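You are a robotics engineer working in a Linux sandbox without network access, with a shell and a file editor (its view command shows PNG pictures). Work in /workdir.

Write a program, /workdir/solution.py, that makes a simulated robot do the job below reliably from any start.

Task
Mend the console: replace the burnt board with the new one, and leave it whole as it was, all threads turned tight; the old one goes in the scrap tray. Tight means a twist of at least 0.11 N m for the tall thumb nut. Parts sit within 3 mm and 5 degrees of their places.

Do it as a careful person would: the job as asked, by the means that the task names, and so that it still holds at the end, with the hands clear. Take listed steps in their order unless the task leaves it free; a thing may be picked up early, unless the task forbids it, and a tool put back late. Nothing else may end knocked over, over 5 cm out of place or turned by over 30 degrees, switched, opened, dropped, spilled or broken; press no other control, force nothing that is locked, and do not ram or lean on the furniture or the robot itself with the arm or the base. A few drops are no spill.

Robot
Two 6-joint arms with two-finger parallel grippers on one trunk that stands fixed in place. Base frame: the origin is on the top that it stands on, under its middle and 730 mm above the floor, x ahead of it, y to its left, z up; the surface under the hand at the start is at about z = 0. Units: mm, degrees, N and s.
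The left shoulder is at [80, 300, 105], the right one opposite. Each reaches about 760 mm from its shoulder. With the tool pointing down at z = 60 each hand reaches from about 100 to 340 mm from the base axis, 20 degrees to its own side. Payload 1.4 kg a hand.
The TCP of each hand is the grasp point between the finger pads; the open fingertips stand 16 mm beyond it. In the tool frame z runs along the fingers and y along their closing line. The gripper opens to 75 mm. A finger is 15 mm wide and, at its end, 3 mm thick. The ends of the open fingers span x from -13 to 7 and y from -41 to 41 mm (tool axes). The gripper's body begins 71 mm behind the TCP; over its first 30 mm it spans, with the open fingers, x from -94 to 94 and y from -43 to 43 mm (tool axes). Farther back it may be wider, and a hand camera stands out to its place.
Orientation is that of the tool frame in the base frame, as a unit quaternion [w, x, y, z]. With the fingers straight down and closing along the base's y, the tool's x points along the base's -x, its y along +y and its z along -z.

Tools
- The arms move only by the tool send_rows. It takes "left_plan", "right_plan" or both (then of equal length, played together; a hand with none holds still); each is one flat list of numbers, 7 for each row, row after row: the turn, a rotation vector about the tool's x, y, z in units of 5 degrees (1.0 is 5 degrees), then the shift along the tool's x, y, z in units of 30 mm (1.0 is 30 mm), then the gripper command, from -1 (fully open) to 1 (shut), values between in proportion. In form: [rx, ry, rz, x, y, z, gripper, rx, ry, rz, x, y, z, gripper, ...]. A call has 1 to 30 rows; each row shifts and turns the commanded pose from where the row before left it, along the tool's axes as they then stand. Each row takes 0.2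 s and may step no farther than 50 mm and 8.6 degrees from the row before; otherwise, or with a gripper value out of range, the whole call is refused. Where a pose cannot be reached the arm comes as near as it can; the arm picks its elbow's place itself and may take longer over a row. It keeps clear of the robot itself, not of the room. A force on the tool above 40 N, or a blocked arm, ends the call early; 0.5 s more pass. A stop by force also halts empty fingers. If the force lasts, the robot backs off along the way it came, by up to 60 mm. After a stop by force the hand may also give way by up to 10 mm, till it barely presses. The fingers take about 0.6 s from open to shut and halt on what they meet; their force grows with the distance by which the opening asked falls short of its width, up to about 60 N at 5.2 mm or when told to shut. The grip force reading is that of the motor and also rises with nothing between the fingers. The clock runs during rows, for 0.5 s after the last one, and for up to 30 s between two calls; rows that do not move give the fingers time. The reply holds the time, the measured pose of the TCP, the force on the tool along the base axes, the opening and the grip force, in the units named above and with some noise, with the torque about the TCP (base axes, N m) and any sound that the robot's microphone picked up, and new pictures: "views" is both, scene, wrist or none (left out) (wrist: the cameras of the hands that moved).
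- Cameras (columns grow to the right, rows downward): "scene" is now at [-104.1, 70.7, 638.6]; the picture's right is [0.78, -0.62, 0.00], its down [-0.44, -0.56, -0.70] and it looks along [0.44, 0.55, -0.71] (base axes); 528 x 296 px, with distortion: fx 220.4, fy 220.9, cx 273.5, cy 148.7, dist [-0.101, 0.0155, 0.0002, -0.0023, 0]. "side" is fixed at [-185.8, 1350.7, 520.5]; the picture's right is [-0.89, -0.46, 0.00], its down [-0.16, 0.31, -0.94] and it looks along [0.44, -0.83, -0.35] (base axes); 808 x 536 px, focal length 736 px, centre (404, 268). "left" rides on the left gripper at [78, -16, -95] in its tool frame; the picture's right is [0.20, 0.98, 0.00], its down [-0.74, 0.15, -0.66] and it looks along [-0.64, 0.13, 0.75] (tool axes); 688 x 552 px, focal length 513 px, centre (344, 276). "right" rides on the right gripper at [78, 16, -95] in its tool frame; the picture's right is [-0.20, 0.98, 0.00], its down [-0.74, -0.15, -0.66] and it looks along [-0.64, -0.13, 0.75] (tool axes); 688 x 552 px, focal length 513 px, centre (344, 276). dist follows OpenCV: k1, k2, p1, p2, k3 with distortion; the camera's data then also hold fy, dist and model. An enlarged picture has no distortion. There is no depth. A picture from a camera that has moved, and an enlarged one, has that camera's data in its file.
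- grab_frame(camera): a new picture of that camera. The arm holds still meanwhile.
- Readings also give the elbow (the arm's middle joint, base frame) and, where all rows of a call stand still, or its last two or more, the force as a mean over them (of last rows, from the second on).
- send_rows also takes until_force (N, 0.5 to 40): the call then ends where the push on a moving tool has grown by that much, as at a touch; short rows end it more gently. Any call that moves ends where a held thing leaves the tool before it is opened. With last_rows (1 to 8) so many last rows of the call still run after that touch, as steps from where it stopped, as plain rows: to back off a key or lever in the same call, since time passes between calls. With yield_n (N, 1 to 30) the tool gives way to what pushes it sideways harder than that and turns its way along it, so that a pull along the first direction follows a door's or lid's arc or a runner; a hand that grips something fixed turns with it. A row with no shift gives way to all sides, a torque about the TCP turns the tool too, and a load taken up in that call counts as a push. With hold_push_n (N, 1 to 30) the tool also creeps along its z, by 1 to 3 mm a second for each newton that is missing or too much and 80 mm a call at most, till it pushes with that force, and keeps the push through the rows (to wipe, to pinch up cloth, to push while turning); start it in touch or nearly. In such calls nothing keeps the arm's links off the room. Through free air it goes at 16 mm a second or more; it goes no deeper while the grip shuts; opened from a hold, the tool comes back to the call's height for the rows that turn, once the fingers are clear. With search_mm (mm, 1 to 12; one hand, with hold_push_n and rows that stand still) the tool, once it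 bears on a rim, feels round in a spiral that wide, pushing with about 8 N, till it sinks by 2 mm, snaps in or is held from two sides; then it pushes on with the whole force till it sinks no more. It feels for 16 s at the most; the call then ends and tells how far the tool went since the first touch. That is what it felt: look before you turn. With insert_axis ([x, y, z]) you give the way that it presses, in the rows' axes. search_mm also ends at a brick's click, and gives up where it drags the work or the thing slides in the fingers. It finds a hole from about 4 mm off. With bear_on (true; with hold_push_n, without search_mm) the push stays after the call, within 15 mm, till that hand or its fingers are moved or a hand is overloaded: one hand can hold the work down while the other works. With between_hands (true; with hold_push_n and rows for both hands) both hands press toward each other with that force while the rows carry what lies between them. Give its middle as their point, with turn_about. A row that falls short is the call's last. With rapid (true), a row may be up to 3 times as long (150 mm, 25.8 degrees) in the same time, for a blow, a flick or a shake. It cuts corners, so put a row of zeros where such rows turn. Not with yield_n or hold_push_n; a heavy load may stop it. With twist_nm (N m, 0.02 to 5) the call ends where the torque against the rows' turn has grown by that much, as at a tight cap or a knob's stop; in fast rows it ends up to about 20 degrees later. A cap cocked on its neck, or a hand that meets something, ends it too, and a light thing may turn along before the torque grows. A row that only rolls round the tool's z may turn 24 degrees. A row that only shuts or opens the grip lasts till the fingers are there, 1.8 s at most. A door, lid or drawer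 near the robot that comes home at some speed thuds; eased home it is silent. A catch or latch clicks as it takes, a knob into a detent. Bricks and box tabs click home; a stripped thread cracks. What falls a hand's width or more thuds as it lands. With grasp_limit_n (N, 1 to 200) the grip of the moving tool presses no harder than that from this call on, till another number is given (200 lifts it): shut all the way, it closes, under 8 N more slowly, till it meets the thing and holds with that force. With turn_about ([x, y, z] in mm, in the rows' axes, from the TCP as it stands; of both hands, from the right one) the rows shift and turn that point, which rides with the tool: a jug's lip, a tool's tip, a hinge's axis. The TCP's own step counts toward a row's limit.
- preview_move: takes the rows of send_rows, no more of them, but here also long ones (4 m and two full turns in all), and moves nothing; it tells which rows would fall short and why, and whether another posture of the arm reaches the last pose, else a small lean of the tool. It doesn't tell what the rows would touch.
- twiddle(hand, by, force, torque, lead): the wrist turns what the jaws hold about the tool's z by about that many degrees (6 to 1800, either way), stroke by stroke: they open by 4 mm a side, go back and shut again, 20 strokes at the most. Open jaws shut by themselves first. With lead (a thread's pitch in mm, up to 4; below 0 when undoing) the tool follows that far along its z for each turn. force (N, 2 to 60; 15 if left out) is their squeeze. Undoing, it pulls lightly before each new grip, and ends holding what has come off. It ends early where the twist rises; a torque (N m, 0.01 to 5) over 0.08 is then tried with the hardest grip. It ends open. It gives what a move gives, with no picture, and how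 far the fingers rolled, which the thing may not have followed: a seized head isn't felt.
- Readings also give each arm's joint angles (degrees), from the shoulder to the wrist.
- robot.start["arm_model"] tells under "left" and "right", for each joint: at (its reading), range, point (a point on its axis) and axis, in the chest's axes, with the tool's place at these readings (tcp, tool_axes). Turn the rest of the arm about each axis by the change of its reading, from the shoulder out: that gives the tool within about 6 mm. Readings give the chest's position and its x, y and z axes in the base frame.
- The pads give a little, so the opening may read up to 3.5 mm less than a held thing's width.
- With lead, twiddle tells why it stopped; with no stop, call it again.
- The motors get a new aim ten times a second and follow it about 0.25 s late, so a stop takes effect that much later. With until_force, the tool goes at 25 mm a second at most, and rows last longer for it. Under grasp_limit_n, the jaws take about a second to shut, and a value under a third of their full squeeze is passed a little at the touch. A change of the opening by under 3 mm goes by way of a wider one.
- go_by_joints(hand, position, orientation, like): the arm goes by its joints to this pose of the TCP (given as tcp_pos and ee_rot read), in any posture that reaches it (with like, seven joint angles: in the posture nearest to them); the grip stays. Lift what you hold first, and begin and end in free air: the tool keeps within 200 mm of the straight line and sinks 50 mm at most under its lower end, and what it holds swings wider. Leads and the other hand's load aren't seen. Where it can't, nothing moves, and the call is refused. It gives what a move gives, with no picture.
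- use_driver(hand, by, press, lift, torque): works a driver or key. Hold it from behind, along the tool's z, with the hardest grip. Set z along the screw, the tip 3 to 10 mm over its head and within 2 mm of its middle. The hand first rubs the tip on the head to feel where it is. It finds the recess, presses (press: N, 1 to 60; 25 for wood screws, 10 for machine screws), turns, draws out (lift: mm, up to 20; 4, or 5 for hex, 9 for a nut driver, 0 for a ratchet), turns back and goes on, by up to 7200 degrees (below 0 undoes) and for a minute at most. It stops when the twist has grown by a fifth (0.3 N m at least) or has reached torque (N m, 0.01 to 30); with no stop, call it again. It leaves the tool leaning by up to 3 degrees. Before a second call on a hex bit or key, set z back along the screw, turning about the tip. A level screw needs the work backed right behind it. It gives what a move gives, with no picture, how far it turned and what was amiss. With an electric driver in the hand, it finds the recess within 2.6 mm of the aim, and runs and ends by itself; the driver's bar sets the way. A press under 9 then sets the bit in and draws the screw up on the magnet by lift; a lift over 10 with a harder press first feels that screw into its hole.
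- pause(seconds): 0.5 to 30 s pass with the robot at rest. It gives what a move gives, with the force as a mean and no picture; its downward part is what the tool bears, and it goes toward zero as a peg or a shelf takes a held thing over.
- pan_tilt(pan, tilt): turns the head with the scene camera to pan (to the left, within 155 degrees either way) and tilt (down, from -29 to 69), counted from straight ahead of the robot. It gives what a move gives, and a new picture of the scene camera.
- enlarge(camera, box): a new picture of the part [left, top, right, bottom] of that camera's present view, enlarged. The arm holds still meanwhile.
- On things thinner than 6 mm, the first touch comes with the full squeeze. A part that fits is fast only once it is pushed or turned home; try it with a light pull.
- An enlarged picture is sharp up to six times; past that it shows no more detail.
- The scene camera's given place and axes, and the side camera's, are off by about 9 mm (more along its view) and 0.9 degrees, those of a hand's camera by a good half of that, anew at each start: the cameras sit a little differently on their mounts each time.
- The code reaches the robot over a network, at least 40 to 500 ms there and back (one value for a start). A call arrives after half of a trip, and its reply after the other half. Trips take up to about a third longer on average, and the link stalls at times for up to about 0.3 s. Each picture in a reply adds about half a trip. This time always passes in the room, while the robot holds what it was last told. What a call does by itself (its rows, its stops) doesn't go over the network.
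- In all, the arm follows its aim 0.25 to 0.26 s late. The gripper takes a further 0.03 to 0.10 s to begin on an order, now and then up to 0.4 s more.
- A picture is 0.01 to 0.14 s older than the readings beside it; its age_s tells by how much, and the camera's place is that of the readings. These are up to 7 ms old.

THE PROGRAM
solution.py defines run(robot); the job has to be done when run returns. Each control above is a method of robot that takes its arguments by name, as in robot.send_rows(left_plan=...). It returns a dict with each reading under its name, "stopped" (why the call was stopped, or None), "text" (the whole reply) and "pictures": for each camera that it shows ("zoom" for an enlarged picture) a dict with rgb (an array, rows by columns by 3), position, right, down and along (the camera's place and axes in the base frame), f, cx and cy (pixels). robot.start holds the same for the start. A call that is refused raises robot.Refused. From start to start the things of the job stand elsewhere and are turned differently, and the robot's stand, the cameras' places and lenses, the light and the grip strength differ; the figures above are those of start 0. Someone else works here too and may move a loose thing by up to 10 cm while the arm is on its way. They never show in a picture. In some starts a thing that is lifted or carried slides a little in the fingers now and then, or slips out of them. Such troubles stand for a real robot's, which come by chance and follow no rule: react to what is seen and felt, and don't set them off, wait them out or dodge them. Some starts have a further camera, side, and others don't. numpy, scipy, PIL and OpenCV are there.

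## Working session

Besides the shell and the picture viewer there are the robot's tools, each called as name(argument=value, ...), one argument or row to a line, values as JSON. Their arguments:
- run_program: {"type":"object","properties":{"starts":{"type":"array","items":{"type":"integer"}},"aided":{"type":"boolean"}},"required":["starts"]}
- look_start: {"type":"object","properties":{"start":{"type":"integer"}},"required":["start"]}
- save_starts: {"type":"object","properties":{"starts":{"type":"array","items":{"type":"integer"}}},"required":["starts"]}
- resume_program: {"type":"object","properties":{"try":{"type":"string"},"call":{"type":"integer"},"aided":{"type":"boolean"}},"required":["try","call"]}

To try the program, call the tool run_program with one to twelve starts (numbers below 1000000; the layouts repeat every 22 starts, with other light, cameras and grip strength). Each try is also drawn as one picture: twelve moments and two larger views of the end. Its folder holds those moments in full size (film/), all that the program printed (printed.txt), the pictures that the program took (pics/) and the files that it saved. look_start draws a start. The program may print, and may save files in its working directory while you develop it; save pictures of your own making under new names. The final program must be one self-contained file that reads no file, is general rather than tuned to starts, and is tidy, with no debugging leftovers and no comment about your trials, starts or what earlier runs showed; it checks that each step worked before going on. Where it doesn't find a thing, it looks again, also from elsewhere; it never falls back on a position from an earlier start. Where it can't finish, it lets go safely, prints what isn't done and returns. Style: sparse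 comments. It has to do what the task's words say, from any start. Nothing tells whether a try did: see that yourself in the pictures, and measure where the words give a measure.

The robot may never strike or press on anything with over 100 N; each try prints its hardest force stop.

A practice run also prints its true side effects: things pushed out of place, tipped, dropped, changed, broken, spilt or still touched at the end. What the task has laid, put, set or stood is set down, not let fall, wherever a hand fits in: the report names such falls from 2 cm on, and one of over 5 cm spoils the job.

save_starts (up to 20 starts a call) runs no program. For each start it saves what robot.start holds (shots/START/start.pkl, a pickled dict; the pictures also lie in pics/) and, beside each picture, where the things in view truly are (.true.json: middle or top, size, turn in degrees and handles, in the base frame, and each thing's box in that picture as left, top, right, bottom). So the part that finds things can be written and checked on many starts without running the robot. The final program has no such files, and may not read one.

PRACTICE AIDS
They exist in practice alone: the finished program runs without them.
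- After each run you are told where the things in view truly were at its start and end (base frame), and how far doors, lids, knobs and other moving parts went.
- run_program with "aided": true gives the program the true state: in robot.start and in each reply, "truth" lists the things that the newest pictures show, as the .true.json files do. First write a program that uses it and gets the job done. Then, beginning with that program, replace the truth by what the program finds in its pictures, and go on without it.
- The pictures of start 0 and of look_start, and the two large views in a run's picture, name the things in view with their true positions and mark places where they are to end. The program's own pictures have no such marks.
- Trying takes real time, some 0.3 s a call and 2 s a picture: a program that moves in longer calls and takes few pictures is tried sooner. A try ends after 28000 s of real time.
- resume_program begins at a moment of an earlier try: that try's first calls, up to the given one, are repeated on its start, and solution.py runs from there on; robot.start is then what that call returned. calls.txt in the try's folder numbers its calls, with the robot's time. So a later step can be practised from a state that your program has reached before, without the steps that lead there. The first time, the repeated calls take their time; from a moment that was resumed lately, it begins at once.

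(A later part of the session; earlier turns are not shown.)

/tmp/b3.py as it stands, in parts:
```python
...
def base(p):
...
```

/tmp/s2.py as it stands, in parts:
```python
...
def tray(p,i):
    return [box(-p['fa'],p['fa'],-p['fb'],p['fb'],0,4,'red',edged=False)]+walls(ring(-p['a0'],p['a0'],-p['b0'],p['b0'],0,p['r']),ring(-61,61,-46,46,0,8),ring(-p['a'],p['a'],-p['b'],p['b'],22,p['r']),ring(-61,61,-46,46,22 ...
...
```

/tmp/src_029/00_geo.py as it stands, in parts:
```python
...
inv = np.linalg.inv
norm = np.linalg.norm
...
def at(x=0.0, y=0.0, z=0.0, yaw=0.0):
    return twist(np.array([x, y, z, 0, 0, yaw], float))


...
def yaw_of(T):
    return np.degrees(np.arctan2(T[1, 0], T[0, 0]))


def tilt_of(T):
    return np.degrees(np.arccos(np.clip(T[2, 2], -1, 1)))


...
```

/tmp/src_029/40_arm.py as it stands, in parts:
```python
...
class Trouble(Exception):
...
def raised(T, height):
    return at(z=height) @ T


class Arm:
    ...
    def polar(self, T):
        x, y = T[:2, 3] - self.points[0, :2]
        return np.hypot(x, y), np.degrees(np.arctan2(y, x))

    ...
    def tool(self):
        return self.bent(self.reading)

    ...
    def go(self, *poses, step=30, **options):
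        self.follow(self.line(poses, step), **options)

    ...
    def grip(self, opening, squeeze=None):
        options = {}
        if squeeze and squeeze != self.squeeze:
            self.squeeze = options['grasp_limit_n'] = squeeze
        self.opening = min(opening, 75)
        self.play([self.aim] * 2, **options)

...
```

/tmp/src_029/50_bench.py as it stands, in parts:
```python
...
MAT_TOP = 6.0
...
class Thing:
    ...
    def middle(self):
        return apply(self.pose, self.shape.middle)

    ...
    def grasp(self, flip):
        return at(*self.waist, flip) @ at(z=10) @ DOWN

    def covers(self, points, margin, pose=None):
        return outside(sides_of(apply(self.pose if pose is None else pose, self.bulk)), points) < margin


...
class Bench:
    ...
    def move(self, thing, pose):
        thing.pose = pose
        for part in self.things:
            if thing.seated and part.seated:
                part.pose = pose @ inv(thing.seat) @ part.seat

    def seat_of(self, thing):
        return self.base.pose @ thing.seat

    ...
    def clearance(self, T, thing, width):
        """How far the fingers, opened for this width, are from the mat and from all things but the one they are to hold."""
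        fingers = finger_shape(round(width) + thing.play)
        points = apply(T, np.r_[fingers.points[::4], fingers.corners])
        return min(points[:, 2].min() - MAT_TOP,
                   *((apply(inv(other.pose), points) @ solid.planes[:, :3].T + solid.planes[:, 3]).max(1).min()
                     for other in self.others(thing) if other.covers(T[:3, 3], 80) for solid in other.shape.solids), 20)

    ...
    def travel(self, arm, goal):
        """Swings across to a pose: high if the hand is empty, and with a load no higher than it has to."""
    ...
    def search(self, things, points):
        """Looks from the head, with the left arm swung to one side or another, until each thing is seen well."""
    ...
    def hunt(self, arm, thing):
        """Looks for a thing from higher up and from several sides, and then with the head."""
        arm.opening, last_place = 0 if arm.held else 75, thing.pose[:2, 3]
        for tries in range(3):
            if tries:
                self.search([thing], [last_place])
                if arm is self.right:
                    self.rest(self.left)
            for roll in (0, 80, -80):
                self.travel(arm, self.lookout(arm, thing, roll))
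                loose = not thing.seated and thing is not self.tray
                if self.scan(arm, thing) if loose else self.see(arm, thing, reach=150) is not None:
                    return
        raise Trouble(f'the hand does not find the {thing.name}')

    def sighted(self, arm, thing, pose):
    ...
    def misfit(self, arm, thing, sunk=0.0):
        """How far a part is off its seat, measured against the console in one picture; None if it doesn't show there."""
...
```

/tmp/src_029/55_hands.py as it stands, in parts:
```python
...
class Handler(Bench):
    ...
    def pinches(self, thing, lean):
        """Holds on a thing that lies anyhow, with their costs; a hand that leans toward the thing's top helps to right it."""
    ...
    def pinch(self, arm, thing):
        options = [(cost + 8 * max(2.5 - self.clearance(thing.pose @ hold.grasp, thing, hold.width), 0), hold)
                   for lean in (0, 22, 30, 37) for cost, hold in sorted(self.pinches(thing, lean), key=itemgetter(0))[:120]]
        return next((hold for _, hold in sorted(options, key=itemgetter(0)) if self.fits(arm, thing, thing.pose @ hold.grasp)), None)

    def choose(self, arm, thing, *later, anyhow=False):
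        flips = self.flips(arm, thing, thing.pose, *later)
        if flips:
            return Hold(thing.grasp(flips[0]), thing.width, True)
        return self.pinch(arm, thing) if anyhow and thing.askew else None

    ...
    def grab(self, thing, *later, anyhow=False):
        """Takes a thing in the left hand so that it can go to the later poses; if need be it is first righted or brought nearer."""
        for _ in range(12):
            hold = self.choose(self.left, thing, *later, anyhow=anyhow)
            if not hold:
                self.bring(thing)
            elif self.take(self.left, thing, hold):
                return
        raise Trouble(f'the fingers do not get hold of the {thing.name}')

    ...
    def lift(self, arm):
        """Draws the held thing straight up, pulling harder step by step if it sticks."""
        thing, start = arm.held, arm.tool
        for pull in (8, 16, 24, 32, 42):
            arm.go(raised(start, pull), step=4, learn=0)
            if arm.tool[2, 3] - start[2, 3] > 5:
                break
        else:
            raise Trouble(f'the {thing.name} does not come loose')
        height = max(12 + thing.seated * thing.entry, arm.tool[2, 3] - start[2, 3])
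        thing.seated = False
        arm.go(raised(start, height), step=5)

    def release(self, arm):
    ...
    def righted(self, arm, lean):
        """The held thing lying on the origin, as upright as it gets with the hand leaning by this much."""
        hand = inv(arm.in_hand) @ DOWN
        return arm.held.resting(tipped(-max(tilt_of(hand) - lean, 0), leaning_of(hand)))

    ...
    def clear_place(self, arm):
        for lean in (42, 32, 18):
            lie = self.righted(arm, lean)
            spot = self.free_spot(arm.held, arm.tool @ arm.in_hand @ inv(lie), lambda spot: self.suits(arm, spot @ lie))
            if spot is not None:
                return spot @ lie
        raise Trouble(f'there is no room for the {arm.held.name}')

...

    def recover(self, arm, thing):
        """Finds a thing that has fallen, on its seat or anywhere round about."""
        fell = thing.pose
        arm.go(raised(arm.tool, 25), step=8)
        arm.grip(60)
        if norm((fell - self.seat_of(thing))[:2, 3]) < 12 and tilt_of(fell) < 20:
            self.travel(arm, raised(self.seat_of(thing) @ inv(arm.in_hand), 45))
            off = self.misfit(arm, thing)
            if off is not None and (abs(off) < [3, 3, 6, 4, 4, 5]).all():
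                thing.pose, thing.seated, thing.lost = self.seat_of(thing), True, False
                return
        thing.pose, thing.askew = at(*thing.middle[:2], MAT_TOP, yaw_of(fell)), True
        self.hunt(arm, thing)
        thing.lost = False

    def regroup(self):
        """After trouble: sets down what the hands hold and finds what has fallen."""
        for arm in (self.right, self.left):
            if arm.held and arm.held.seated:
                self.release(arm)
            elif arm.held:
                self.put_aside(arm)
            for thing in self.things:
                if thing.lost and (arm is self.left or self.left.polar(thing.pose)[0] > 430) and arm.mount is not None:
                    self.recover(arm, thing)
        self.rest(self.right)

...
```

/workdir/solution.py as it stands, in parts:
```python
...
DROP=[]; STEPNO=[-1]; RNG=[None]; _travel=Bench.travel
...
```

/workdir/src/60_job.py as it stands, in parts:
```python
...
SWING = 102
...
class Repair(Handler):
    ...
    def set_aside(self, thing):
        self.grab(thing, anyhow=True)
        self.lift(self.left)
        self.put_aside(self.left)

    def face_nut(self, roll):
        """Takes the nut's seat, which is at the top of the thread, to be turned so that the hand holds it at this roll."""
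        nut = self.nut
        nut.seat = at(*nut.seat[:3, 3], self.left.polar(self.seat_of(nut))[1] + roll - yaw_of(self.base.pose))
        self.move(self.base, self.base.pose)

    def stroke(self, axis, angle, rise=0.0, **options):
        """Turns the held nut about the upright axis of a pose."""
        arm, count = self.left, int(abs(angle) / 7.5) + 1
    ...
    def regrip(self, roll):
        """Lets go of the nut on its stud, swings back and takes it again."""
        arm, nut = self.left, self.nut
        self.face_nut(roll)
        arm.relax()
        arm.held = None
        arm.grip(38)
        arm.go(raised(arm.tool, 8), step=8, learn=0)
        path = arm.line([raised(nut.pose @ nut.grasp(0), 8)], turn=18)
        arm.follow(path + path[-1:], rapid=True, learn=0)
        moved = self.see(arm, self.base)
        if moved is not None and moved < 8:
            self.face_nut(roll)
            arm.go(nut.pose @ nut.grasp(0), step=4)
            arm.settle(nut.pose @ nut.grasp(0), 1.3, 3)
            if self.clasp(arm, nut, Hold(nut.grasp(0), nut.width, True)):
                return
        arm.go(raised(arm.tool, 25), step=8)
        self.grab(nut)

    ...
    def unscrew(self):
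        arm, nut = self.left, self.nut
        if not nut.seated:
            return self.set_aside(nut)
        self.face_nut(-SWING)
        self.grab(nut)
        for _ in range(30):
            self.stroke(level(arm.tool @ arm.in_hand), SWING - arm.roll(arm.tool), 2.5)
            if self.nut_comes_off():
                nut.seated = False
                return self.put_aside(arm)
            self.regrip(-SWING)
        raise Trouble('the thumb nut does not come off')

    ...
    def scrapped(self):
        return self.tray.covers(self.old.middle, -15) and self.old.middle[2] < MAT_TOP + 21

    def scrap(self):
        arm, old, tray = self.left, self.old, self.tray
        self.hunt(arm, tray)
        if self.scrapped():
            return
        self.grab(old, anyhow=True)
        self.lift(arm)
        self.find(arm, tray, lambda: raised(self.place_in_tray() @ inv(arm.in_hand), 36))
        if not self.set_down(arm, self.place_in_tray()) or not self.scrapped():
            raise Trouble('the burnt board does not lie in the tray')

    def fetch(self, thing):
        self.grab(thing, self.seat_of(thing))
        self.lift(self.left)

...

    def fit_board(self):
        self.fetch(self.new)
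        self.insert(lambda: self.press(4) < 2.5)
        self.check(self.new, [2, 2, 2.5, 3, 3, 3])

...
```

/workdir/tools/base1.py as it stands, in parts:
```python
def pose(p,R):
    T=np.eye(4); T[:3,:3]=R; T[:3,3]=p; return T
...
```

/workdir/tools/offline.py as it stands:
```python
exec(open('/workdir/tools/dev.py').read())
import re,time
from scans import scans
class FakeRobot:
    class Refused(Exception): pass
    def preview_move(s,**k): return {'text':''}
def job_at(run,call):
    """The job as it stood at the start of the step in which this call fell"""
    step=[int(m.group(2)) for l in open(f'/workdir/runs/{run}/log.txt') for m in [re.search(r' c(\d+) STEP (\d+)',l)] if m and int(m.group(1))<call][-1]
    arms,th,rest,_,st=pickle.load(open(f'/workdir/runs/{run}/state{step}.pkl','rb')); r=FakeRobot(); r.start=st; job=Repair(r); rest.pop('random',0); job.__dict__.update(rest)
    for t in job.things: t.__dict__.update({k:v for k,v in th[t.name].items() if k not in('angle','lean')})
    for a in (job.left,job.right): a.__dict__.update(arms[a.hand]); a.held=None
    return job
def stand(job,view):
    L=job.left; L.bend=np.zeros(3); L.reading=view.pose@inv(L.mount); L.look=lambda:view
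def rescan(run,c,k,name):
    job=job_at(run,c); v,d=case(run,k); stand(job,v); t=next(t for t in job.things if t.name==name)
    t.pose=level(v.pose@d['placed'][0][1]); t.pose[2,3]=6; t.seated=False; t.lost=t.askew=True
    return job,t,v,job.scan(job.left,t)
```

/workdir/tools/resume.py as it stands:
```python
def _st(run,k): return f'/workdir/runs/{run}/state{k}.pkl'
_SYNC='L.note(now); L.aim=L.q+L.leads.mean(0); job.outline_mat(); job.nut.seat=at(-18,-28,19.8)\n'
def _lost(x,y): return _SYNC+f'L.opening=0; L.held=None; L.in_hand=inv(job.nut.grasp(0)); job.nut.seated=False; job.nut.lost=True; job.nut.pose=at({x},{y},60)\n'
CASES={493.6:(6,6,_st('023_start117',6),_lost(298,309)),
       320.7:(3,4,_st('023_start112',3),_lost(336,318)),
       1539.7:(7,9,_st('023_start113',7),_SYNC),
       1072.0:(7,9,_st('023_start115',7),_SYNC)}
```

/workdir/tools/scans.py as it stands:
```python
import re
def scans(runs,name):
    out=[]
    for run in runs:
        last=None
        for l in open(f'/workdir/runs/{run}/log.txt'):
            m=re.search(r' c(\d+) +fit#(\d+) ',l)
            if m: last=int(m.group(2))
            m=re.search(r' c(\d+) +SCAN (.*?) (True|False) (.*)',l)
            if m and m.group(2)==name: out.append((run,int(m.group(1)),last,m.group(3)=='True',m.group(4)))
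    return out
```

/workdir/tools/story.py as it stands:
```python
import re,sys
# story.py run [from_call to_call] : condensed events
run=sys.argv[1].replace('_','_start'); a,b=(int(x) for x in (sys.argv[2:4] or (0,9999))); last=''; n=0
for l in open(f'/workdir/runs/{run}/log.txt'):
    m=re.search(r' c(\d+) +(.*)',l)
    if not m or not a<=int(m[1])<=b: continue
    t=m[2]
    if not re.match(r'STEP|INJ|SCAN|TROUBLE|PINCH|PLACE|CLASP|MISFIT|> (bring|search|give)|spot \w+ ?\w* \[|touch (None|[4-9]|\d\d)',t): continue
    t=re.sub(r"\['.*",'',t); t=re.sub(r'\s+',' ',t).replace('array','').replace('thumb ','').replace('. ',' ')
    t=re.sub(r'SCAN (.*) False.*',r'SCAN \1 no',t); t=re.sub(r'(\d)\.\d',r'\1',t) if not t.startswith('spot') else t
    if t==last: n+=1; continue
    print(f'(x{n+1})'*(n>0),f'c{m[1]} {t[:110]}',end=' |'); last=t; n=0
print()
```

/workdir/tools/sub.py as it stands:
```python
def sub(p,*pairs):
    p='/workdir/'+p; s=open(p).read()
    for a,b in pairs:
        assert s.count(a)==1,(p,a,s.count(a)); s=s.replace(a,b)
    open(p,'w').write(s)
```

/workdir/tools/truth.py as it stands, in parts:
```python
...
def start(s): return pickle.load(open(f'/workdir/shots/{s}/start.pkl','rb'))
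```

View /workdir/view/a.png

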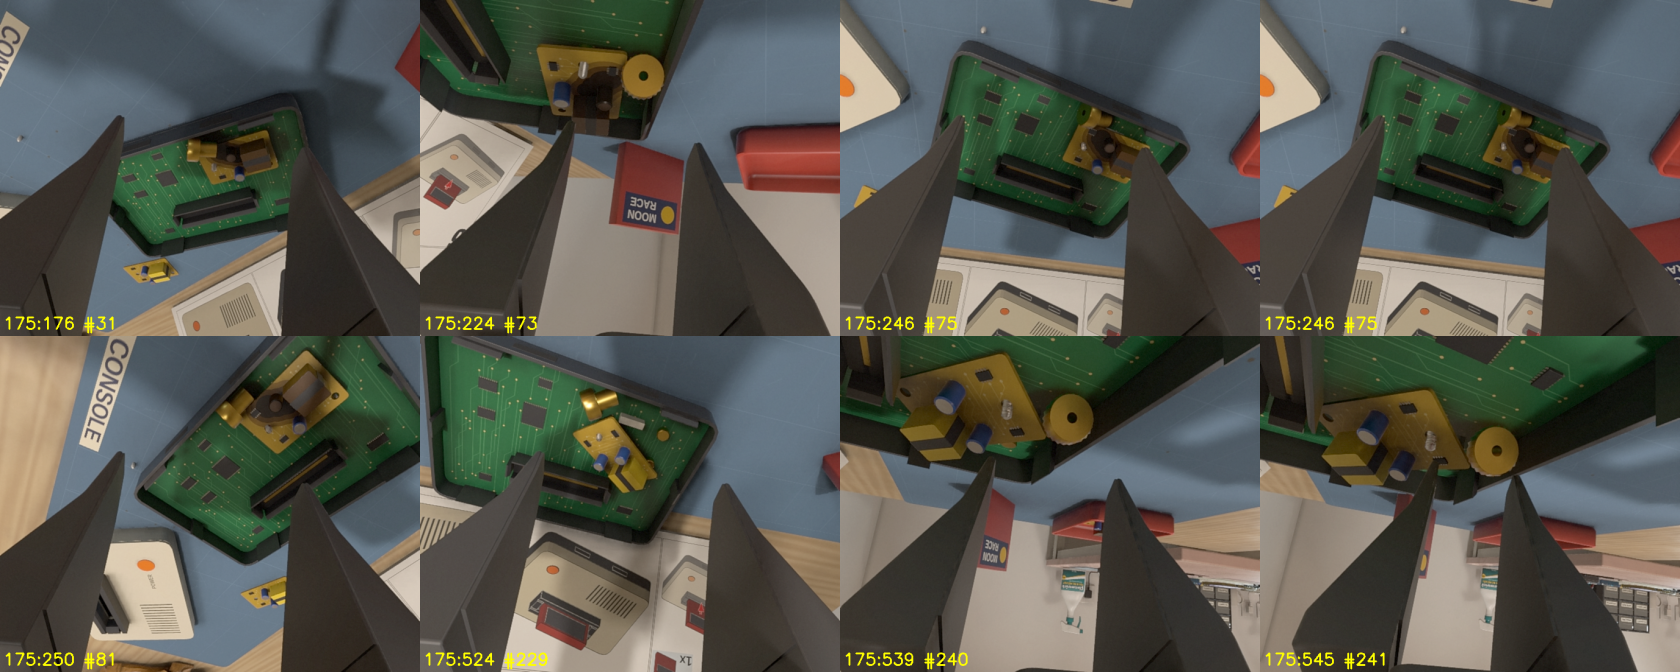

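```bash
cd /workdir && cat > /tmp/t16.py <<'E'
import re,glob,numpy as np,collections
rows=collections.defaultdict(list)
for f in sorted(glob.glob('runs/02[5-9]_start*/log.txt')):
    L=open(f).read().split('\n'); step=None
    for i,l in enumerate(L):
        m=re.search(r'STEP (\d)',l)
        if m: step=int(m[1])
        m=re.search(r'grip \(0, (\d+)\) ([\d.]+) \[([^\]]*)\]',l)
        if m:
            z0=float(m[3].split()[2]); seq=[]; j=i+1; odd=''
            while j<len(L) and (' mv go' in L[j] or '!' in L[j] or 'CLASP' in L[j]):
                if 'CLASP' in L[j]: odd='P'
                k=re.search(r'mv go (\d+) \[([^\]]*)\] err \[([^\]]*)\] F \[([^\]]*)\]',L[j])
                if k:
                    if int(k[1])>6: break
                    seq.append((round(float(k[2].split()[2])-z0,1),float(k[3].split()[2]),float(k[4].split()[2])))
                j+=1
            if len(seq)>=2: rows[(step,m[1],odd)].append((f[5:17],re.search(r' c\d+',l)[0],seq))
for k,v in sorted(rows.items()):
    print(k,len(v),'first lag',np.percentile([s[0][1] for *_,s in v],[0,5,50]).round(1),'n',collections.Counter(len(s) for *_,s in v),'last F',np.percentile([s[-1][2] for *_,s in v],[0,5,50]).round(1))
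    for r in v:
        if k[0] in(3,5,6,7) and (r[2][0][0]<4 or r[2][-1][2]<-5) or r[2][-1][2]<-6: print('    ',*r)
E
python3 /tmp/t16.py | cut -c1-200
```

```text
(1, '40', '') 58 first lag [-7.9 -7.6 -6.4] n Counter({2: 57, 3: 1}) last F [-5.9 -3.  -1.9]
(2, '200', '') 84 first lag [-7.4 -6.1 -1.4] n Counter({2: 64, 3: 20}) last F [-4.  -3.3 -2.5]
(3, '30', '') 22 first lag [-7.5 -5.8 -1.8] n Counter({2: 15, 3: 6, 4: 1}) last F [-9.1 -2.7 -1.5]
     026_start134  c210 [(3.8, -4.2, -2.2), (13.7, -2.3, -0.8), (13.2, -0.5, -0.7)]
     026_start137  c197 [(2.2, -5.8, -1.4), (9.4, -6.6, -2.6), (9.5, -2.5, 0.1)]
     026_start143  c202 [(2.7, -5.3, -2.0), (10.8, -5.2, -2.2), (10.8, -1.2, -1.5)]
     026_start145  c197 [(3.8, -4.2, -1.7), (10.3, -5.7, -2.3), (4.5, -7.5, -0.9)]
     027_start147  c203 [(3.6, -4.4, -2.0), (10.7, -5.3, -1.3), (8.8, -3.2, -0.3)]
     029_start180  c178 [(0.5, -7.5, -10.3), (4.8, -11.2, -11.5), (9.3, -14.7, -14.0), (10.0, -2.0, -9.1)]
(3, '30', 'P') 11 first lag [-7.  -7.  -4.1] n Counter({3: 6, 2: 5}) last F [-7.5 -7.4 -2.2]
     027_start154  c214 [(1.0, -7.0, -6.3), (14.5, -1.5, -1.1), (13.8, -0.7, 0.2)]
     029_start174  c207 [(3.9, -4.1, -2.1), (12.1, -3.9, -2.0), (7.9, -4.2, 0.0)]
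     029_start175  c229 [(1.0, -7.0, -7.2), (5.4, -10.6, -9.1), (5.4, -6.6, -7.5)]
     029_start176  c223 [(3.9, -4.1, -1.6), (12.3, -3.7, -3.0), (9.1, -3.2, 0.1)]
     029_start177  c180 [(2.7, -5.3, -2.2), (11.5, -4.5, -2.0), (5.0, -7.0, -0.3)]
     029_start181  c517 [(2.8, -5.2, -3.1), (5.7, -10.3, -7.8), (5.6, -6.4, -7.2)]
(4, '40', '') 66 first lag [-6.2 -4.6 -1.4] n Counter({2: 51, 3: 15}) last F [-3.2 -2.6 -1.8]
(4, '40', 'P') 5 first lag [-4.3 -4.  -2.8] n Counter({2: 4, 3: 1}) last F [-7.9 -6.7 -1.5]
     029_start170  c317 [(3.7, -4.3, -8.0), (8.0, -8.0, -9.2), (8.0, -4.0, -7.9)]
(5, '40', '') 78 first lag [-6.  -4.6 -1.4] n Counter({2: 65, 3: 13}) last F [-3.2 -2.5 -1.4]
     025_start128  c240 [(2.9, -5.1, -1.9), (7.3, -8.7, -1.4), (7.2, -4.8, -0.5)]
     025_start131  c216 [(3.4, -4.6, -1.9), (8.8, -7.2, -1.8), (8.8, -3.2, -0.3)]
     025_start133  c234 [(3.4, -4.6, -1.8), (11.5, -4.5, -2.2), (7.6, -4.4, -0.1)]
     026_start141  c388 [(3.4, -4.6, -1.5), (11.8, -4.2, -2.4), (10.5, -1.5, -0.3)]
     027_start154  c370 [(3.4, -4.6, -2.6), (14.3, -1.7, -1.3), (12.4, -1.9, 0.6)]
     028_start166  c233 [(3.8, -4.2, -1.8), (11.5, -4.5, -2.0), (7.4, -4.6, 0.5)]
     029_start171  c364 [(2.0, -6.0, -1.2), (12.1, -3.9, -2.5), (11.8, -0.3, -0.7)]
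     029_start180  c300 [(3.9, -4.1, -1.6), (10.9, -5.1, -1.2), (9.2, -2.8, -0.1)]
(5, '40', 'P') 4 first lag [-1.  -1.  -0.4] n Counter({2: 4}) last F [-2.3 -2.2 -1.6]
(6, '30', '') 81 first lag [-7.6 -4.9 -1.2] n Counter({2: 69, 3: 11, 4: 1}) last F [-7.  -2.8 -1.8]
     025_start131  c254 [(2.4, -5.6, -1.1), (10.2, -5.8, -1.2), (9.2, -2.8, -1.3)]
     025_start133  c282 [(2.5, -5.5, -2.7), (10.0, -6.0, -1.1), (10.5, -1.5, -1.4)]
     025_start133  c348 [(0.8, -7.2, -0.3), (13.4, -2.6, -1.4), (14.5, 1.1, 0.3)]
     026_start138  c513 [(3.6, -4.4, -2.0), (12.7, -3.3, -1.8), (12.2, -0.5, -0.9)]
     027_start147  c381 [(0.4, -7.6, -8.4), (4.9, -11.1, -9.6), (9.7, -14.3, -10.3), (3.6, -8.4, -7.0)]
     027_start150  c555 [(3.6, -4.4, -2.0), (11.5, -4.5, -2.1), (10.7, -1.3, -0.1)]
     027_start151  c386 [(3.6, -4.4, -2.4), (12.0, -4.0, -1.7), (10.1, -1.9, 0.2)]
     029_start179  c415 [(3.1, -4.9, -1.9), (12.2, -3.8, -1.7), (8.4, -3.8, 0.0)]
(6, '30', 'P') 26 first lag [-7.2 -6.6 -3. ] n Counter({2: 13, 3: 9, 4: 4}) last F [-8.5 -7.2 -1.8]
     027_start150  c456 [(3.0, -5.0, 0.0), (8.0, -8.0, -1.8), (8.2, -3.8, -2.1)]
     027_start150  c530 [(2.6, -5.4, -1.2), (8.6, -7.4, -1.4), (5.4, -6.6, -1.2)]
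     029_start175  c365 [(0.8, -7.2, -8.2), (5.9, -10.1, -9.9), (6.1, -5.9, -8.5)]
     029_start175  c489 [(1.3, -6.7, -4.4), (3.9, -12.1, -8.5), (6.7, -17.3, -10.5), (6.5, -5.5, -7.2)]
     029_start175  c515 [(1.6, -6.4, -5.9), (5.0, -11.0, -8.7), (8.3, -15.7, -8.7), (3.8, -8.2, -5.3)]
     029_start175  c570 [(4.1, -3.9, -5.3), (4.6, -11.4, -6.0), (9.0, -15.0, -8.8), (8.7, -3.3, -6.3)]
     029_start175  c752 [(2.0, -6.0, -2.3), (4.1, -11.9, -8.2), (8.1, -15.9, -9.8), (8.0, -4.0, -7.0)]
     029_start179  c302 [(3.2, -4.8, -0.9), (9.6, -6.4, -1.4), (5.5, -6.5, -0.7)]
(7, '200', '') 63 first lag [-5.6 -3.6 -1.4] n Counter({2: 56, 3: 7}) last F [-3.8 -3.4 -2.4]
     027_start154  c648 [(3.5, -4.5, -2.1), (11.7, -4.3, -2.6), (10.0, -2.0, -2.0)]
     029_start180  c568 [(2.4, -5.6, -3.3), (13.4, -2.6, -3.1), (10.4, -3.0, 0.0)]
(8, '40', '') 35 first lag [-3.  -2.6 -0.2] n Counter({2: 34, 3: 1}) last F [-3.5 -2.9 -2. ]
```

```bash
cd /workdir && grep -c "CLASP burnt board False True" runs/02[3-9]_start*/log.txt | grep -v ":0"; python3 - <<'E'
exec(open('/workdir/tools/offline.py').read())
job=job_at('029_start176',283)
for t in job.things: print(t.name,round(t.height,1),round(t.radius,1),round(t.slack,1),round(t.berth,1),t.shape.corners.min(0),t.shape.corners.max(0))
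E
for r in 178 181; do python3 tools/story.py 029_$r 150 330 | fold -w 230 | head -8; done
```

```text
runs/027_start151/log.txt:3
runs/027_start155/log.txt:6
runs/027_start157/log.txt:1
runs/028_start160/log.txt:2
runs/028_start161/log.txt:1
runs/028_start163/log.txt:1
runs/028_start164/log.txt:1
runs/029_start170/log.txt:4
runs/029_start174/log.txt:2
runs/029_start176/log.txt:54
runs/029_start179/log.txt:1
console 28.8 112.3 0 25.2 [-95. -68.   0.] [95.  68.  28.8]
top shell 33.8 112.1 11.3 25.5 [-95. -68.   0.] [95.  68.  33.8]
cartridge 78.0 38.4 27.0 33.8 [-38.    -7.06   0.  ] [38.  7. 78.]
thumb nut 22.0 9.2 12.7 16.6 [-9.21 -9.21 -0.02] [ 9.21  9.21 22.02]
burnt board 15.6 35.2 11.1 17.6 [-30.   -20.    -0.03] [30.  20.  15.6]
new board 15.6 35.2 11.1 17.6 [-30.   -20.    -0.02] [30.  20.  15.6]
scrap tray 22.0 77.1 0 21.7 [-65. -50.   0.] [65. 50. 22.]
 c165 PLACE nut [315 345 6 109] tilt 0 lean 0 | c165 INJECTED drop nut 4 10 | c167 TROUBLE the nut has slipped from the fingers  | c171 SCAN nut no |(x3) c175 > search  | c181 spot nut [252 -45.6 6 96.7] 0.37 | c185 spot nut [458.
8 510.8 6 92.7] 0.58 | c190 spot nut [349.9 275.8 6.1 105.5] 0.64 | c192 spot nut [262.5 -86.3 6 96.7] 0.4 | c194 spot nut [523.6 278.1 6 97.8] 0.57 | c199 spot nut [254.1 -42.2 6 96.8] 0.37 | c203 spot nut [352.8 312.6 6 97 ] 0.4
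4 | c208 spot nut [459.3 509.3 6 89.6] 0.58 | c210 spot nut [278.6 -10.3 6 102.2] 0.71 | c212 SCAN nut no |(x3) c216 > search  | c224 spot nut [351 311.8 6 101.8] 0.45 | c226 spot nut [458.4 509.3 6 104.4] 0.57 | c231 spot nut [25
7.3 -36.7 6 102.3] 0.37 | c235 spot nut [525.2 281.9 6 103.3] 0.58 | c244 spot nut [458.1 511 6 94.5] 0.58 | c249 spot nut [276.4 -2.1 6 104.8] 0.71 | c251 SCAN nut no |(x3) c255 TROUBLE the hand does not find the nut  | c259 SCAN
 nut no |(x3) c263 > search  | c271 spot nut [ 495.7 -130.8 6 105.8] 0.67 | c274 SCAN nut no |(x3) c278 > search  | c286 spot nut [ 340.4 -283.3 6 98.9] 0.66 | c288 spot nut [ 339.6 -281.7 6 102.6] 0.67 | c293 spot nut [284.9 -33.
4 6 110.4] 0.65 | c295 spot nut [ 445.6 -127.8 6 105.8] 0.63 | c297 spot nut [ 531.9 -164.9 6 114.6] 0.63 | c304 spot nut [ 336.4 -280.3 6 106.4] 0.64 | c306 spot nut [ 444.4 -134 6 97.5] 0.62 | c311 spot nut [273 -7.5 6 98.9] 0.6
4 | c313 spot nut [ 351.9 -285.5 6 98.9] 0.64 | c315 spot nut [ 343.1 -280.9 6 108.5] 0.64 | c317 SCAN nut no |(x3) c321 TROUBLE the hand does not find the nut  | c325 SCAN nut no |(x3) c329 > search  |
 c162 PLACE nut [255 345 6 76] tilt 0 lean 0 | c162 INJECTED drop nut 6 8 | c164 TROUBLE the nut has slipped from the fingers  | c168 SCAN nut no |(x3) c172 > search  | c177 spot nut [340.7 325.2 6 76 ] 0.7 | c179 SCAN nut True ti
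lt 79 dir -58 [301 291 20] | c179 STEP 3 undo the nut | c180 PINCH nut (([305, 285, 34, -60, 14, -24]), 'w 18 theta 49 room -0', ([-4, 0, 14])) | c184 SCAN nut no |(x3) c188 > search  | c196 spot nut [339.2 327.3 6 -49 ] 0.72 | c1
98 SCAN nut no |(x3) c202 > search  | c210 spot nut [338.9 327.6 6 -42.9] 0.73 | c212 SCAN nut True tilt 79 dir -59 [301 291 20] | c213 PINCH nut (([306, 283, 31, -58, 15, -24]), 'w 18 theta 49 room -0', ([-1, -0, 15])) | c217 SCA
N nut no |(x3) c221 > search  | c229 spot nut [339.4 327.6 6 -50.3] 0.71 | c231 SCAN nut no |(x3) c235 > search  | c243 spot nut [339.7 328.1 6 -46.8] 0.72 | c245 SCAN nut no |(x3) c249 TROUBLE the hand does not find the nut  | c2
49 STEP 3 undo the nut | c253 SCAN nut no |(x3) c257 > search  | c265 spot nut [315.2 -37.8 6 -46.8] 0.37 | c267 spot nut [337.7 327.5 6 -44.3] 0.7 | c269 SCAN nut no |(x3) c273 > search  | c281 spot nut [312.6 -34 6 -44.3] 0.37 |
 c283 spot nut [297.1 379.4 6 -44.3] 0.38 | c288 spot nut [312 303.3 6 -44 ] 0.73 | c290 SCAN nut no |(x2) c294 SCAN nut True tilt 80 dir -89 [300 293 22] | c295 PINCH nut (([299, 284, 32, -93, -1, -28]), 'w 19 theta 51 room -0', 
([-0, 0, 15])) | c299 SCAN nut no |(x3) c303 > search  | c311 spot nut [306 -37.6 6 -89 ] 0.37 | c313 spot nut [294.4 381.2 6 -89 ] 0.38 | c318 spot nut [311.8 303 6 -88 ] 0.71 | c320 SCAN nut no |(x3) c324 > search  |
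```

```bash
cd /workdir && for r in 028_start160 028_start161 028_start163 028_start164 029_start179; do echo == $r; grep -B7 -A0 "CLASP burnt board False True" runs/$r/log.txt | cut -c1-170 | grep -v fit#; grep -A14 "CLASP burnt board False True" runs/$r/log.txt | grep "grip (0" ; done; grep -h "grip (0, 40)" runs/028_start*/log.txt | awk '{print $6}' | sort -n | tr '\n' ' '
```

```text
== 028_start160
 349.5 c191     mv go 4 [239.3 275.2  54.9 -76.5   0.5   0. ] err [-0.3  1.3 -1.2 -0.   0.5  0.2] F [ 0.  -0.5  1. ] M 0.01 gap 39.2
 349.5 c192   see console [283.9 230.5   5.3 -76.4]  2.0 bend [3.8 2.4]
 352.2 c193     mv go 4 [240.7 275.2  39.2 -76.7  -0.2   0. ] err [ 0.6 -0.2 -0.6 -0.  -0.2 -0.3] F [0.4 0.4 1.7] M -0.02 gap 39.2
 357.9 c194    grip (0, 40) 28.2 [244.  275.9  38.4 -76.9  -1.   -0.3]
 358.9 c195    grip (39.5,) 39.2 [243.7 275.6  38.5 -76.6  -1.   -0.3]
 360.3 c196     mv go 4 [245.4 275.5  69.8 -76.7  -1.9  -0.1] err [ 1.7 -0.1  1.3 -0.2 -0.8  0. ] F [-0.1  0.  -1.1] M -0.04 gap 39.2
 360.3 c196   CLASP burnt board False True 19.5
--
 365.6 c200     mv settle 1 [239.5 274.1  55.9 -76.3  -0.3  -0. ] err [ 0.8 -0.4 -0.6  0.  -0.3  0. ] F [2.1 0.8 1. ] M 0.0 gap 39.6
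 365.6 c201   see console [282.9 228.7   6.3 -76.5]  1.0 bend [3.7 2.3]
 368.4 c202     mv go 4 [239.  273.8  40.9 -76.4  -0.2   0.1] err [-0.2  0.1  0.1 -0.1 -0.2  0.2] F [0.6 1.  1.8] M 0.01 gap 39.6
 374.2 c203    grip (0, 40) 28.2 [243.1 274.   40.1 -77.3  -0.8   0. ]
 375.4 c204    grip (39.5,) 39.2 [242.9 272.9  40.  -77.3  -0.7   0.2]
 376.7 c205     mv go 4 [244.6 272.6  70.8 -77.4  -0.9   0.4] err [ 1.7 -0.3  0.8 -0.2 -0.3  0. ] F [-0.6  0.2 -1.5] M 0.0 gap 39.2
 376.7 c205   CLASP burnt board False True 19.5
 374.2 c203    grip (0, 40) 28.2 [243.1 274.   40.1 -77.3  -0.8   0. ]
 386.7 c212    grip (0, 40) 19.1 [239.3 271.6  40.3 -76.8  -0.1   0.2]
== 028_start161
 334.3 c181     mv go 4 [299.  272.   56.7 -86.8   0.4  -0.1] err [ 0.8 -0.6 -0.1  0.1  0.4 -0.3] F [ 0.6 -1.2  0.7] M 0.01 gap 40.0
 334.3 c182   see console [333.6 222.5   6.  -86. ]  1.8 bend [-0.3  1.1]
 337.4 c183     mv go 5 [298.6 273.8  39.6 -86.1  -0.3   0.1] err [ 0.7 -0.3 -0.9 -0.1 -0.3 -0.1] F [-0.5 -0.7  1.2] M -0.05 gap 40.0
 343.2 c184    grip (0, 40) 28.2 [303.7 273.7  39.1 -86.4  -1.2   0.1]
 345.5 c185    grip (39.5,) 39.2 [303.7 272.7  39.4 -86.9  -1.2   0.1]
 347.0 c186     mv go 4 [304.1 274.1  70.9 -86.6  -2.    0.3] err [ 0.4  1.4  1.5 -0.2 -0.7  0.3] F [-0.5 -1.5 -1.3] M -0.04 gap 39.2
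 347.0 c186   CLASP burnt board False True 19.5
 359.7 c195    grip (0, 40) 19.1 [298.6 273.9  41.  -86.6  -0.5  -0.2]
== 028_start163
 348.5 c182   see console [394.8 326.4   5.9 -91.6]  2.9 bend [-1.   1.8]
 350.9 c183     mv go 5 [366.6 380.9  40.4  88.5  -0.5  -0.4] err [ 2.3 -0.3  0.   0.4 -0.5  0.1] F [0.2 0.  1.2] M -0.02 gap 39.1
 352.0 c184     mv settle 1 [364.8 382.7  40.5  88.7  -0.4  -0.1] err [ 0.5  1.5  0.1  0.1 -0.4  0.3] F [-1.4 -1.4 -1.2] M 0.02 gap 39.1
 353.1 c185     mv settle 1 [365.1 381.3  40.2  88.2  -0.   -0.1] err [ 0.8  0.1 -0.2  0.1 -0.  -0.2] F [-3.1 -1.  -0.1] M -0.01 gap 39.1
 359.0 c186    grip (0, 40) 28.2 [369.4 381.4  40.6  87.7  -0.9  -0.3]
 360.3 c187    grip (39.5,) 39.3 [365.3 379.7  40.7  87.7  -0.    0.1]
 361.8 c188     mv go 4 [364.9 380.4  68.   87.7   0.3   0.2] err [-0.4  0.7 -2.7 -0.2  0.3  0. ] F [-0.7  1.7 -1.1] M 0.0 gap 39.3
 361.8 c188   CLASP burnt board False True 19.5
 370.6 c195    grip (0, 40) 19.0 [365.3 379.3  40.5  88.   -0.1  -0.2]
== 028_start164
 368.6 c187     mv go 4 [272.8 272.   56.4 -55.    0.2   0. ] err [-0.4  0.7  0.2 -0.   0.2 -0.3] F [ 2.1 -0.1 -0.1] M 0.04 gap 39.4
 368.6 c188   see console [331.4 245.7   6.2 -54.8]  0.8 bend [-1.3 -0.9]
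 371.7 c189     mv go 4 [274.9 271.7  40.2 -54.9  -0.1  -0.1] err [ 0.8  0.4 -0.5  0.1 -0.1 -0.2] F [0.3 0.3 0.9] M -0.07 gap 39.4
 377.6 c190    grip (0, 40) 28.3 [279.4 272.7  39.6 -54.9  -1.3  -0.8]
 378.8 c191    grip (39.5,) 39.2 [278.8 272.6  39.5 -54.6  -1.2  -0.8]
 380.4 c192     mv go 4 [279.4 272.9  68.7 -54.7  -1.4  -0.7] err [ 0.6  0.3 -0.8 -0.1 -0.2 -0. ] F [ 0.2  1.1 -2.2] M 0.01 gap 39.2
 380.4 c192   CLASP burnt board False True 19.5
 390.3 c198    grip (0, 40) 19.1 [277.5 268.6  40.4 -54.   -0.1   0.5]
== 029_start179
 390.8 c191   see console [352.  220.5   9.3 -75.6]  2.1 bend [0. 5.]
 394.3 c192     mv go 5 [308.8 264.4  43.8 -75.4  -0.3   0.1] err [ 1.2 -0.5  0.  -0.1 -0.3  0.2] F [1.  0.5 1. ] M -0.05 gap 40.0
 395.5 c193     mv settle 1 [307.5 264.3  42.9 -75.9   0.2   0.1] err [-0.1 -0.6 -0.9 -0.1  0.2 -0.3] F [-0.4  0.3  0.3] M 0.01 gap 40.0
 401.4 c194    grip (0, 40) 28.1 [311.4 265.6  43.6 -76.9  -0.7  -0.6]
 402.8 c195    grip (39.5,) 39.2 [306.4 267.2  43.1 -77.    0.5  -0.9]
 404.4 c196     mv go 4 [306.1 268.   72.2 -77.    0.4  -0.8] err [-0.3  0.8 -0.9 -0.1 -0.1 -0. ] F [-0.3  0.3 -1.9] M 0.01 gap 39.2
 404.4 c196   CLASP burnt board False True 19.5
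 415.7 c203    grip (0, 40) 19.2 [308.7 264.2  43.6 -74.8  -0.1   0.5]
13.3 13.3 13.3 13.3 13.3 13.4 13.4 13.4 13.4 13.4 13.4 13.4 13.4 13.4 13.4 13.4 13.4 13.5 13.5 13.5 13.6 13.6 13.6 19.0 19.0 19.0 19.0 19.0 19.0 19.0 19.1 19.1 19.1 19.1 19.1 19.1 19.1 19.1 19.1 19.1 19.2 19.2 19.2 19.2 19.2 19.2 19.2 19.2 19.2 19.2 28.2 28.2 28.2 28.2 28.3 
```

```bash
cd /workdir && cat src/30_models.py | sed -n 1,140p
```

```text
# What the things look like, each in its own frame with z = 0 at its foot

@lru_cache(64)
def finger_shape(gap):
    sections = [(16, -5.3, 0, 2.8), (-10.3, -26.8, 0.45, 7.4), (-46, -61, 3.25, 22.3),
                (-53, -67, 3.3, 25), (-70, -70, 3.3, 27)]
    solids = []
    for side in (-1, 1):
        rings = [ring(back, 7, side * (gap / 2 + inner), side * (gap / 2 + outer), z) for z, back, inner, outer in sections]
        solids += [Solid(rings[k + 1], rings[k], 'dark', edged=k < 2) for k in range(4)]
    return Shape(solids)


def base_shape():
    floor = 8.3
    rims = [ring(-95 + d, 95 - d, -68 + d, 68 - d, z, 11.2 - d) for z in (floor, 24) for d in (0, 3.1)]
    solids = [box(-95, 95, -68, 68, 0, floor - 0.15, 'dark', 11.2), box(-93, 93, -66, 66, 1, floor, 'green', 11, edged=False)]
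    for k in range(len(rims[0])):
        low, high = (np.array([out[k - 1], out[k], ins[k], ins[k - 1]]) for out, ins in (rims[:2], rims[2:]))
        solids.append(Solid(low, high, 'dark'))
    for s in (-1, 1):
        solids += [box(s * 50, s * 76, t * 62.5, t * 64.8, floor, 28.8, 'dark') for t in (-1, 1)]
        solids += [box(s * 89.4, s * 91.8, -6, 6, floor, 28.8, 'dark'),
                   box(-38, 38, 24 + s * 7.5, 24 + s * 10.7, floor, 22.1, 'dark'),
                   box(s * 38.3, s * 41.6, 18, 30, floor, 22.1, 'dark')]
    solids += [box(-38.5, 38.5, 16.5, 31.5, floor, 12.2, 'dark', edged=False), box(-31, 31, 23, 25, 12.2, 12.22, 'amber'),
               box(-46, -27.7, -46.1, -40.7, floor, 13.9, 'cream', edged=False), disc(-18, -28, 2.1, 14, 22, 'grey', edged=False)]
    solids += [disc(x, y, 4, 13.98, 14, 'amber') for x, y in ((-18, -28), (-62, -14), (-62, -42))]
    chips = [(-69, -54.8, 39.6, 48.6), (54.9, 66.1, 44.1, 51.9), (22, 39, -31, -13),
             (55.9, 69.1, -16.5, -7.4), (55.9, 69.1, -38.6, -29.5), (21.8, 31.1, -51.5, -44.5)]
    return Shape(solids + [box(*chip, floor, floor + 0.02, 'dark') for chip in chips])


def shell_shape():
    return Shape([box(-95, 95, -68, 68, 0, 20, 'cream', 11.5), box(-50.3, 50.3, 7.9, 40.1, 20, 33.8, 'dark'),
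                  disc(62.3, -38.3, 9.2, 20, 20.02, 'orange')])


def cartridge_shape():
    def on_front(outline, depth, colour):
        flat = outline[:, [0, 2, 1]]
        return Solid(flat - [0, 7, 0], flat - [0, 7 + depth, 0], colour)
    return Shape([box(-38, 38, -7, 7, 0, 78, 'red', 1.4), on_front(ring(-31.9, 31.9, 47.4, 74.8, 0), 0.03, 'navy'),
                  on_front(circle(-20.5, 61.3, 8.6, 0), 0.06, 'yellow')], period=180)


def board_shape(burnt):
    solids = [box(-30, 30, -20, 20, 1.58, 1.6, 'amber', 2.2),
              box(-26, -6, -14, 6, 1.6, 15.5, 'brown' if burnt else 'yellow', 1.2),
              box(-26.2, -5.8, -7, -1, 1.6, 15.6, 'dark'),
              box(-29.95, 29.95, -19.95, 19.95, 0, 1.58, 'dark', 2.2, edged=False),
              box(-29.85, 29.85, -19.85, 19.85, 0, -0.02, 'amber', 2.2)]
    for side in (-1, 1):
        sound = side > 0 or not burnt
        solids += [disc(2, 11 * side, 4.2, 1.6, 12.1, 'blue' if sound else 'dark', sound),
                   disc(2, 11 * side, 3.35, 12.1, 12.12, 'grey', sound),
                   box(14.8, 21.2, 14 * side - 1.9, 14 * side + 1.9, 1.6, 1.64, 'dark', edged=sound)]
    if burnt:
        solids.append(disc(8, -7, 12, -0.03, 1.61, 'brown', edged=False))
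    return Shape(solids, 1.5)


@lru_cache
def nut_shape(lie='upright'):
    stem = 5.2 if lie == 'on its side' else 6  # on its side, the shiny flanks mirror the ground
    solids = [disc(0, 0, 9.16, 21.98, 22, 'amber'), disc(0, 0, 9.15, 13, 21.98, 'amber', lie != 'upright'),
              disc(0, 0, stem, 0, 13, 'amber'), disc(0, 0, 2.27, 22, 22.02, 'dark'), disc(0, 0, 2.27, 0, -0.02, 'dark')]
    return Shape(solids, 1, period=360 if lie == 'on its side' else 1)


def tray_shape():
    return Shape([Solid(ring(-63, 63, -47, 47, 0, 11), ring(-65, 65, -50, 50, 22, 12), 'red')], 3, period=180)
```

```bash
cd /workdir && PYTHONPATH=tools python3 - <<'E'
from sub import sub
sub('src/55_hands.py',
("""        options = [(cost + 8 * max(2.5 - self.clearance(thing.pose @ hold.grasp, thing, hold.width), 0), hold)
                   for lean in (0, 22, 30, 37) for cost, hold in sorted(self.pinches(thing, lean), key=itemgetter(0))[:120]]
""","""        leans = (0, 0, 0) if thing is self.nut and self.base.covers(thing.middle, 15) else (0, 22, 30, 37)
        options = [(cost + 8 * max(2.5 - self.clearance(thing.pose @ hold.grasp, thing, hold.width), 0), hold)
                   for lean in leans for cost, hold in sorted(self.pinches(thing, lean), key=itemgetter(0))[:120]]
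"""),
("""        for _ in range(12):
            hold = self.choose(self.left, thing, *later, anyhow=anyhow)
""","""        for tries in range(12):
            if thing.lost or tries % 4 == 3 and thing is self.old and thing.seated:
                self.recover(self.left, thing)
            hold = self.choose(self.left, thing, *later, anyhow=anyhow)
"""),
("""        height = max(12 + thing.seated * thing.entry, arm.tool[2, 3] - start[2, 3])
        thing.seated = False
        arm.go(raised(start, height), step=5)
""","""        loose, thing.seated = not thing.seated, False
        arm.go(raised(start, max(12 if loose else 12 + thing.entry, arm.tool[2, 3] - start[2, 3] + 4)), step=5)
        if loose and pull > 8 and arm.force[2] < -6:
            arm.go(start, step=4, learn=0)
            self.release(arm)
            thing.lost = True
            raise Trouble(f'something else comes up with the {thing.name}')
"""),
("""        for lean in (42, 32, 18):
            lie = self.righted(arm, lean)
""","""        for lean in (42, 32, 18, 0):
            lie = self.righted(arm, lean)
            if arm.held is self.nut and lean and tilt_of(lie) > 18:
                continue
"""),
("""    def recover(self, arm, thing):
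        \"\"\"Finds a thing that has fallen, on its seat or anywhere round about.\"\"\"
        fell = thing.pose
        arm.go(raised(arm.tool, 25), step=8)
        arm.grip(60)
        if norm((fell - self.seat_of(thing))[:2, 3]) < 12 and tilt_of(fell) < 20:
            self.travel(arm, raised(self.seat_of(thing) @ inv(arm.in_hand), 45))
            off = self.misfit(arm, thing)
            if off is not None and (abs(off) < [3, 3, 6, 4, 4, 5]).all():
                thing.pose, thing.seated, thing.lost = self.seat_of(thing), True, False
                return
        thing.pose, thing.askew = at(*thing.middle[:2], MAT_TOP, yaw_of(fell)), True
        self.hunt(arm, thing)
        thing.lost = False
""","""    def look_at_seat(self, arm, thing):
        \"\"\"Finds out whether a thing that is about where it belongs sits there.\"\"\"
        pose, seat, thing.seated, off = thing.pose, self.seat_of(thing), True, None
        flips = self.flips(arm, thing, seat) if norm((pose - seat)[:2, 3]) < 12 and tilt_of(pose) < 20 else []
        if flips:
            self.travel(arm, raised(seat @ thing.grasp(flips[0]), 45))
            off = self.misfit(arm, thing)
        thing.seated = off is not None and all(abs(off) < [3, 3, 6, 4, 4, 5])
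        thing.pose, thing.askew = (self.seat_of(thing), False) if thing.seated else (pose, True)

    def recover(self, arm, thing):
        \"\"\"Finds a thing that has fallen or been jogged, on its seat or anywhere round about.\"\"\"
        thing.lost = True
        if arm.tool[2, 3] < 110:
            arm.go(raised(arm.tool, 25), step=8)
        arm.grip(60)
        self.look_at_seat(arm, thing)
        if not thing.seated:
            thing.pose = at(*thing.middle[:2], MAT_TOP, yaw_of(thing.pose))
            self.hunt(arm, thing)
            self.look_at_seat(arm, thing)
        thing.lost = False
"""),
("""                if thing.lost and (arm is self.left or self.left.polar(thing.pose)[0] > 430) and arm.mount is not None:
                    self.recover(arm, thing)
""","""                doubtful = thing.lost or thing in (self.old, self.new) and thing.seated and not self.nut.seated
                if doubtful and (arm is self.left or self.left.polar(thing.pose)[0] > 430) and arm.mount is not None:
                    with suppress(Trouble):
                        self.recover(arm, thing)
"""))
sub('src/50_bench.py',
("""        arm.opening, last_place = 0 if arm.held else 75, thing.pose[:2, 3]
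        for tries in range(3):
            if tries:
                self.search([thing], [last_place])
""","""        arm.opening, last_pose = 0 if arm.held else 75, thing.pose
        for tries in range(3):
            if tries:
                self.search([thing], [last_pose[:2, 3]])
"""),
("""                    return
        raise Trouble(f'the hand does not find the {thing.name}')""","""                    return
            self.move(thing, last_pose)
        raise Trouble(f'the hand does not find the {thing.name}')"""))
sub('src/60_job.py',
("""        if not nut.seated:
            return self.set_aside(nut)
        self.face_nut(-SWING)
""","""        if not nut.seated:
            return
        self.face_nut(-SWING)
"""),
("""        if self.scrapped():
            return
        self.grab(old, anyhow=True)
""","""        if self.scrapped():
            return
        if not self.nut.lost and old.covers(self.nut.middle, -2):
            self.set_aside(self.nut)
        self.grab(old, anyhow=True)
"""),
("""    def fit_board(self):
        self.fetch(self.new)
""","""    def clear_console(self):
        \"\"\"Takes the nut out of the console if it has dropped in there.\"\"\"
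        if self.nut.lost or self.base.covers(self.nut.middle, 15):
            self.recover(self.left, self.nut)
            if not self.nut.seated and self.base.covers(self.nut.middle, 15):
                self.set_aside(self.nut)
                if self.new.seated:
                    self.recover(self.left, self.new)

    def fit_board(self):
        self.clear_console()
        self.fetch(self.new)
"""),
("""        nut = self.nut
        self.grab(nut)
        self.lift(self.left)
""","""        nut = self.nut
        if not self.new.seated:
            self.fit_board()
        self.grab(nut)
        self.lift(self.left)
"""),
("""        arm, nut = self.left, self.nut
        if nut.seated:
            self.face_nut(SWING)
""","""        arm, nut = self.left, self.nut
        if not nut.seated:
            self.clear_console()
        if nut.seated:
            self.face_nut(SWING)
"""))
E
python3 tools/lint.py; grep -n "def scrapped" -A3 src/60_job.py; grep -n "def vacant" -A4 src/50_bench.py
```

```text
undefined set()
attrs {'thing.lies', 'job.__dict__'}
unused ['__getattr__']
lines 1890 longest 270
102:    def scrapped(self):
103-        return self.tray.covers(self.old.middle, -15) and self.old.middle[2] < MAT_TOP + 21
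104-
105-    def scrap(self):
181:    def vacant(self, place, thing):
182-        rivals = [other for other in self.others(thing) if other.height < 20 or not (thing.lost or thing.askew)]
183-        return on_bench(place) and (thing.seated or not any(other.covers(place, 0) for other in rivals))
184-
185-    def patches(self, view, thing):
```

```bash
cd /workdir && PYTHONPATH=tools python3 - <<'E'
from sub import sub
sub('src/55_hands.py',
("""        pose, seat, thing.seated, off = thing.pose, self.seat_of(thing), True, None
""","""        pose, seat, thing.askew, off = thing.pose, self.seat_of(thing), False, None
"""))
sub('src/50_bench.py',
("""not any(other.covers(place, 0) for other in rivals))""","""not any(other.covers(place, 15 * (other.height < 20)) for other in rivals))"""))
sub('src/60_job.py',
("""        if not nut.seated:
            return
        self.face_nut(-SWING)
""","""        if not nut.seated:
            # Dropped into the console, it is easier to see and to take once the burnt board is out
            if not nut.lost and (self.old.covers(nut.middle, -2) or not self.base.covers(nut.middle, 15)):
                self.set_aside(nut)
            return
        self.face_nut(-SWING)
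"""),
("""        if not self.nut.lost and old.covers(self.nut.middle, -2):
            self.set_aside(self.nut)
""",""),
("""        return self.tray.covers(self.old.middle, -15) and""","""        return not self.old.lost and self.tray.covers(self.old.middle, -15) and"""))
E
python3 tools/lint.py; cat tools/build.sh; tail -5 solution.py; grep -n "FIRST" tools/*.py | head -5
```

```text
undefined set()
attrs {'job.__dict__', 'thing.lies'}
unused ['__getattr__']
lines 1890 longest 270
#!/bin/bash
# build.sh final | dev [first last]   (resumed runs pick their state from tools/resume.py by time)
cd /workdir; cat src/*.py > solution.py
if [ "$1" != final ]; then cat tools/hooks.py tools/resume.py >> solution.py; echo "FIRST,LAST,STATE,PATCH=${2:-0},${3:-99},'',''" >> solution.py; fi
python3 -m py_compile solution.py
       320.7:(3,4,_st('023_start112',3),_lost(336,318)),
       1539.7:(7,9,_st('023_start113',7),_SYNC),
       1072.0:(7,9,_st('023_start115',7),_SYNC)}
FIRST,LAST,STATE,PATCH=0,99,'',''
DROP+=[3,4,5,6]
tools/hooks.py:106:        if FIRST<=k<=LAST: out.append((name,g))
tools/hooks.py:116:    global FIRST,LAST,STATE,PATCH
tools/hooks.py:119:        FIRST,LAST,STATE,PATCH=CASES[min(CASES,key=lambda t:abs(t-robot.start['t']))]
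```

```bash
cd /workdir && rm -rf /tmp/src_030 && cp -r src /tmp/src_030 && tools/build.sh dev && cat >> solution.py <<'E'
_run2=run
def run(robot):
    DROP[:]=[3,6] if int(abs(robot.start['left_tcp_pos'][0]*10+robot.start['right_tcp_pos'][1]*70))%4 else [2,7]
    _run2(robot)
E
python3 -m py_compile solution.py
```

```text
(no output)
```

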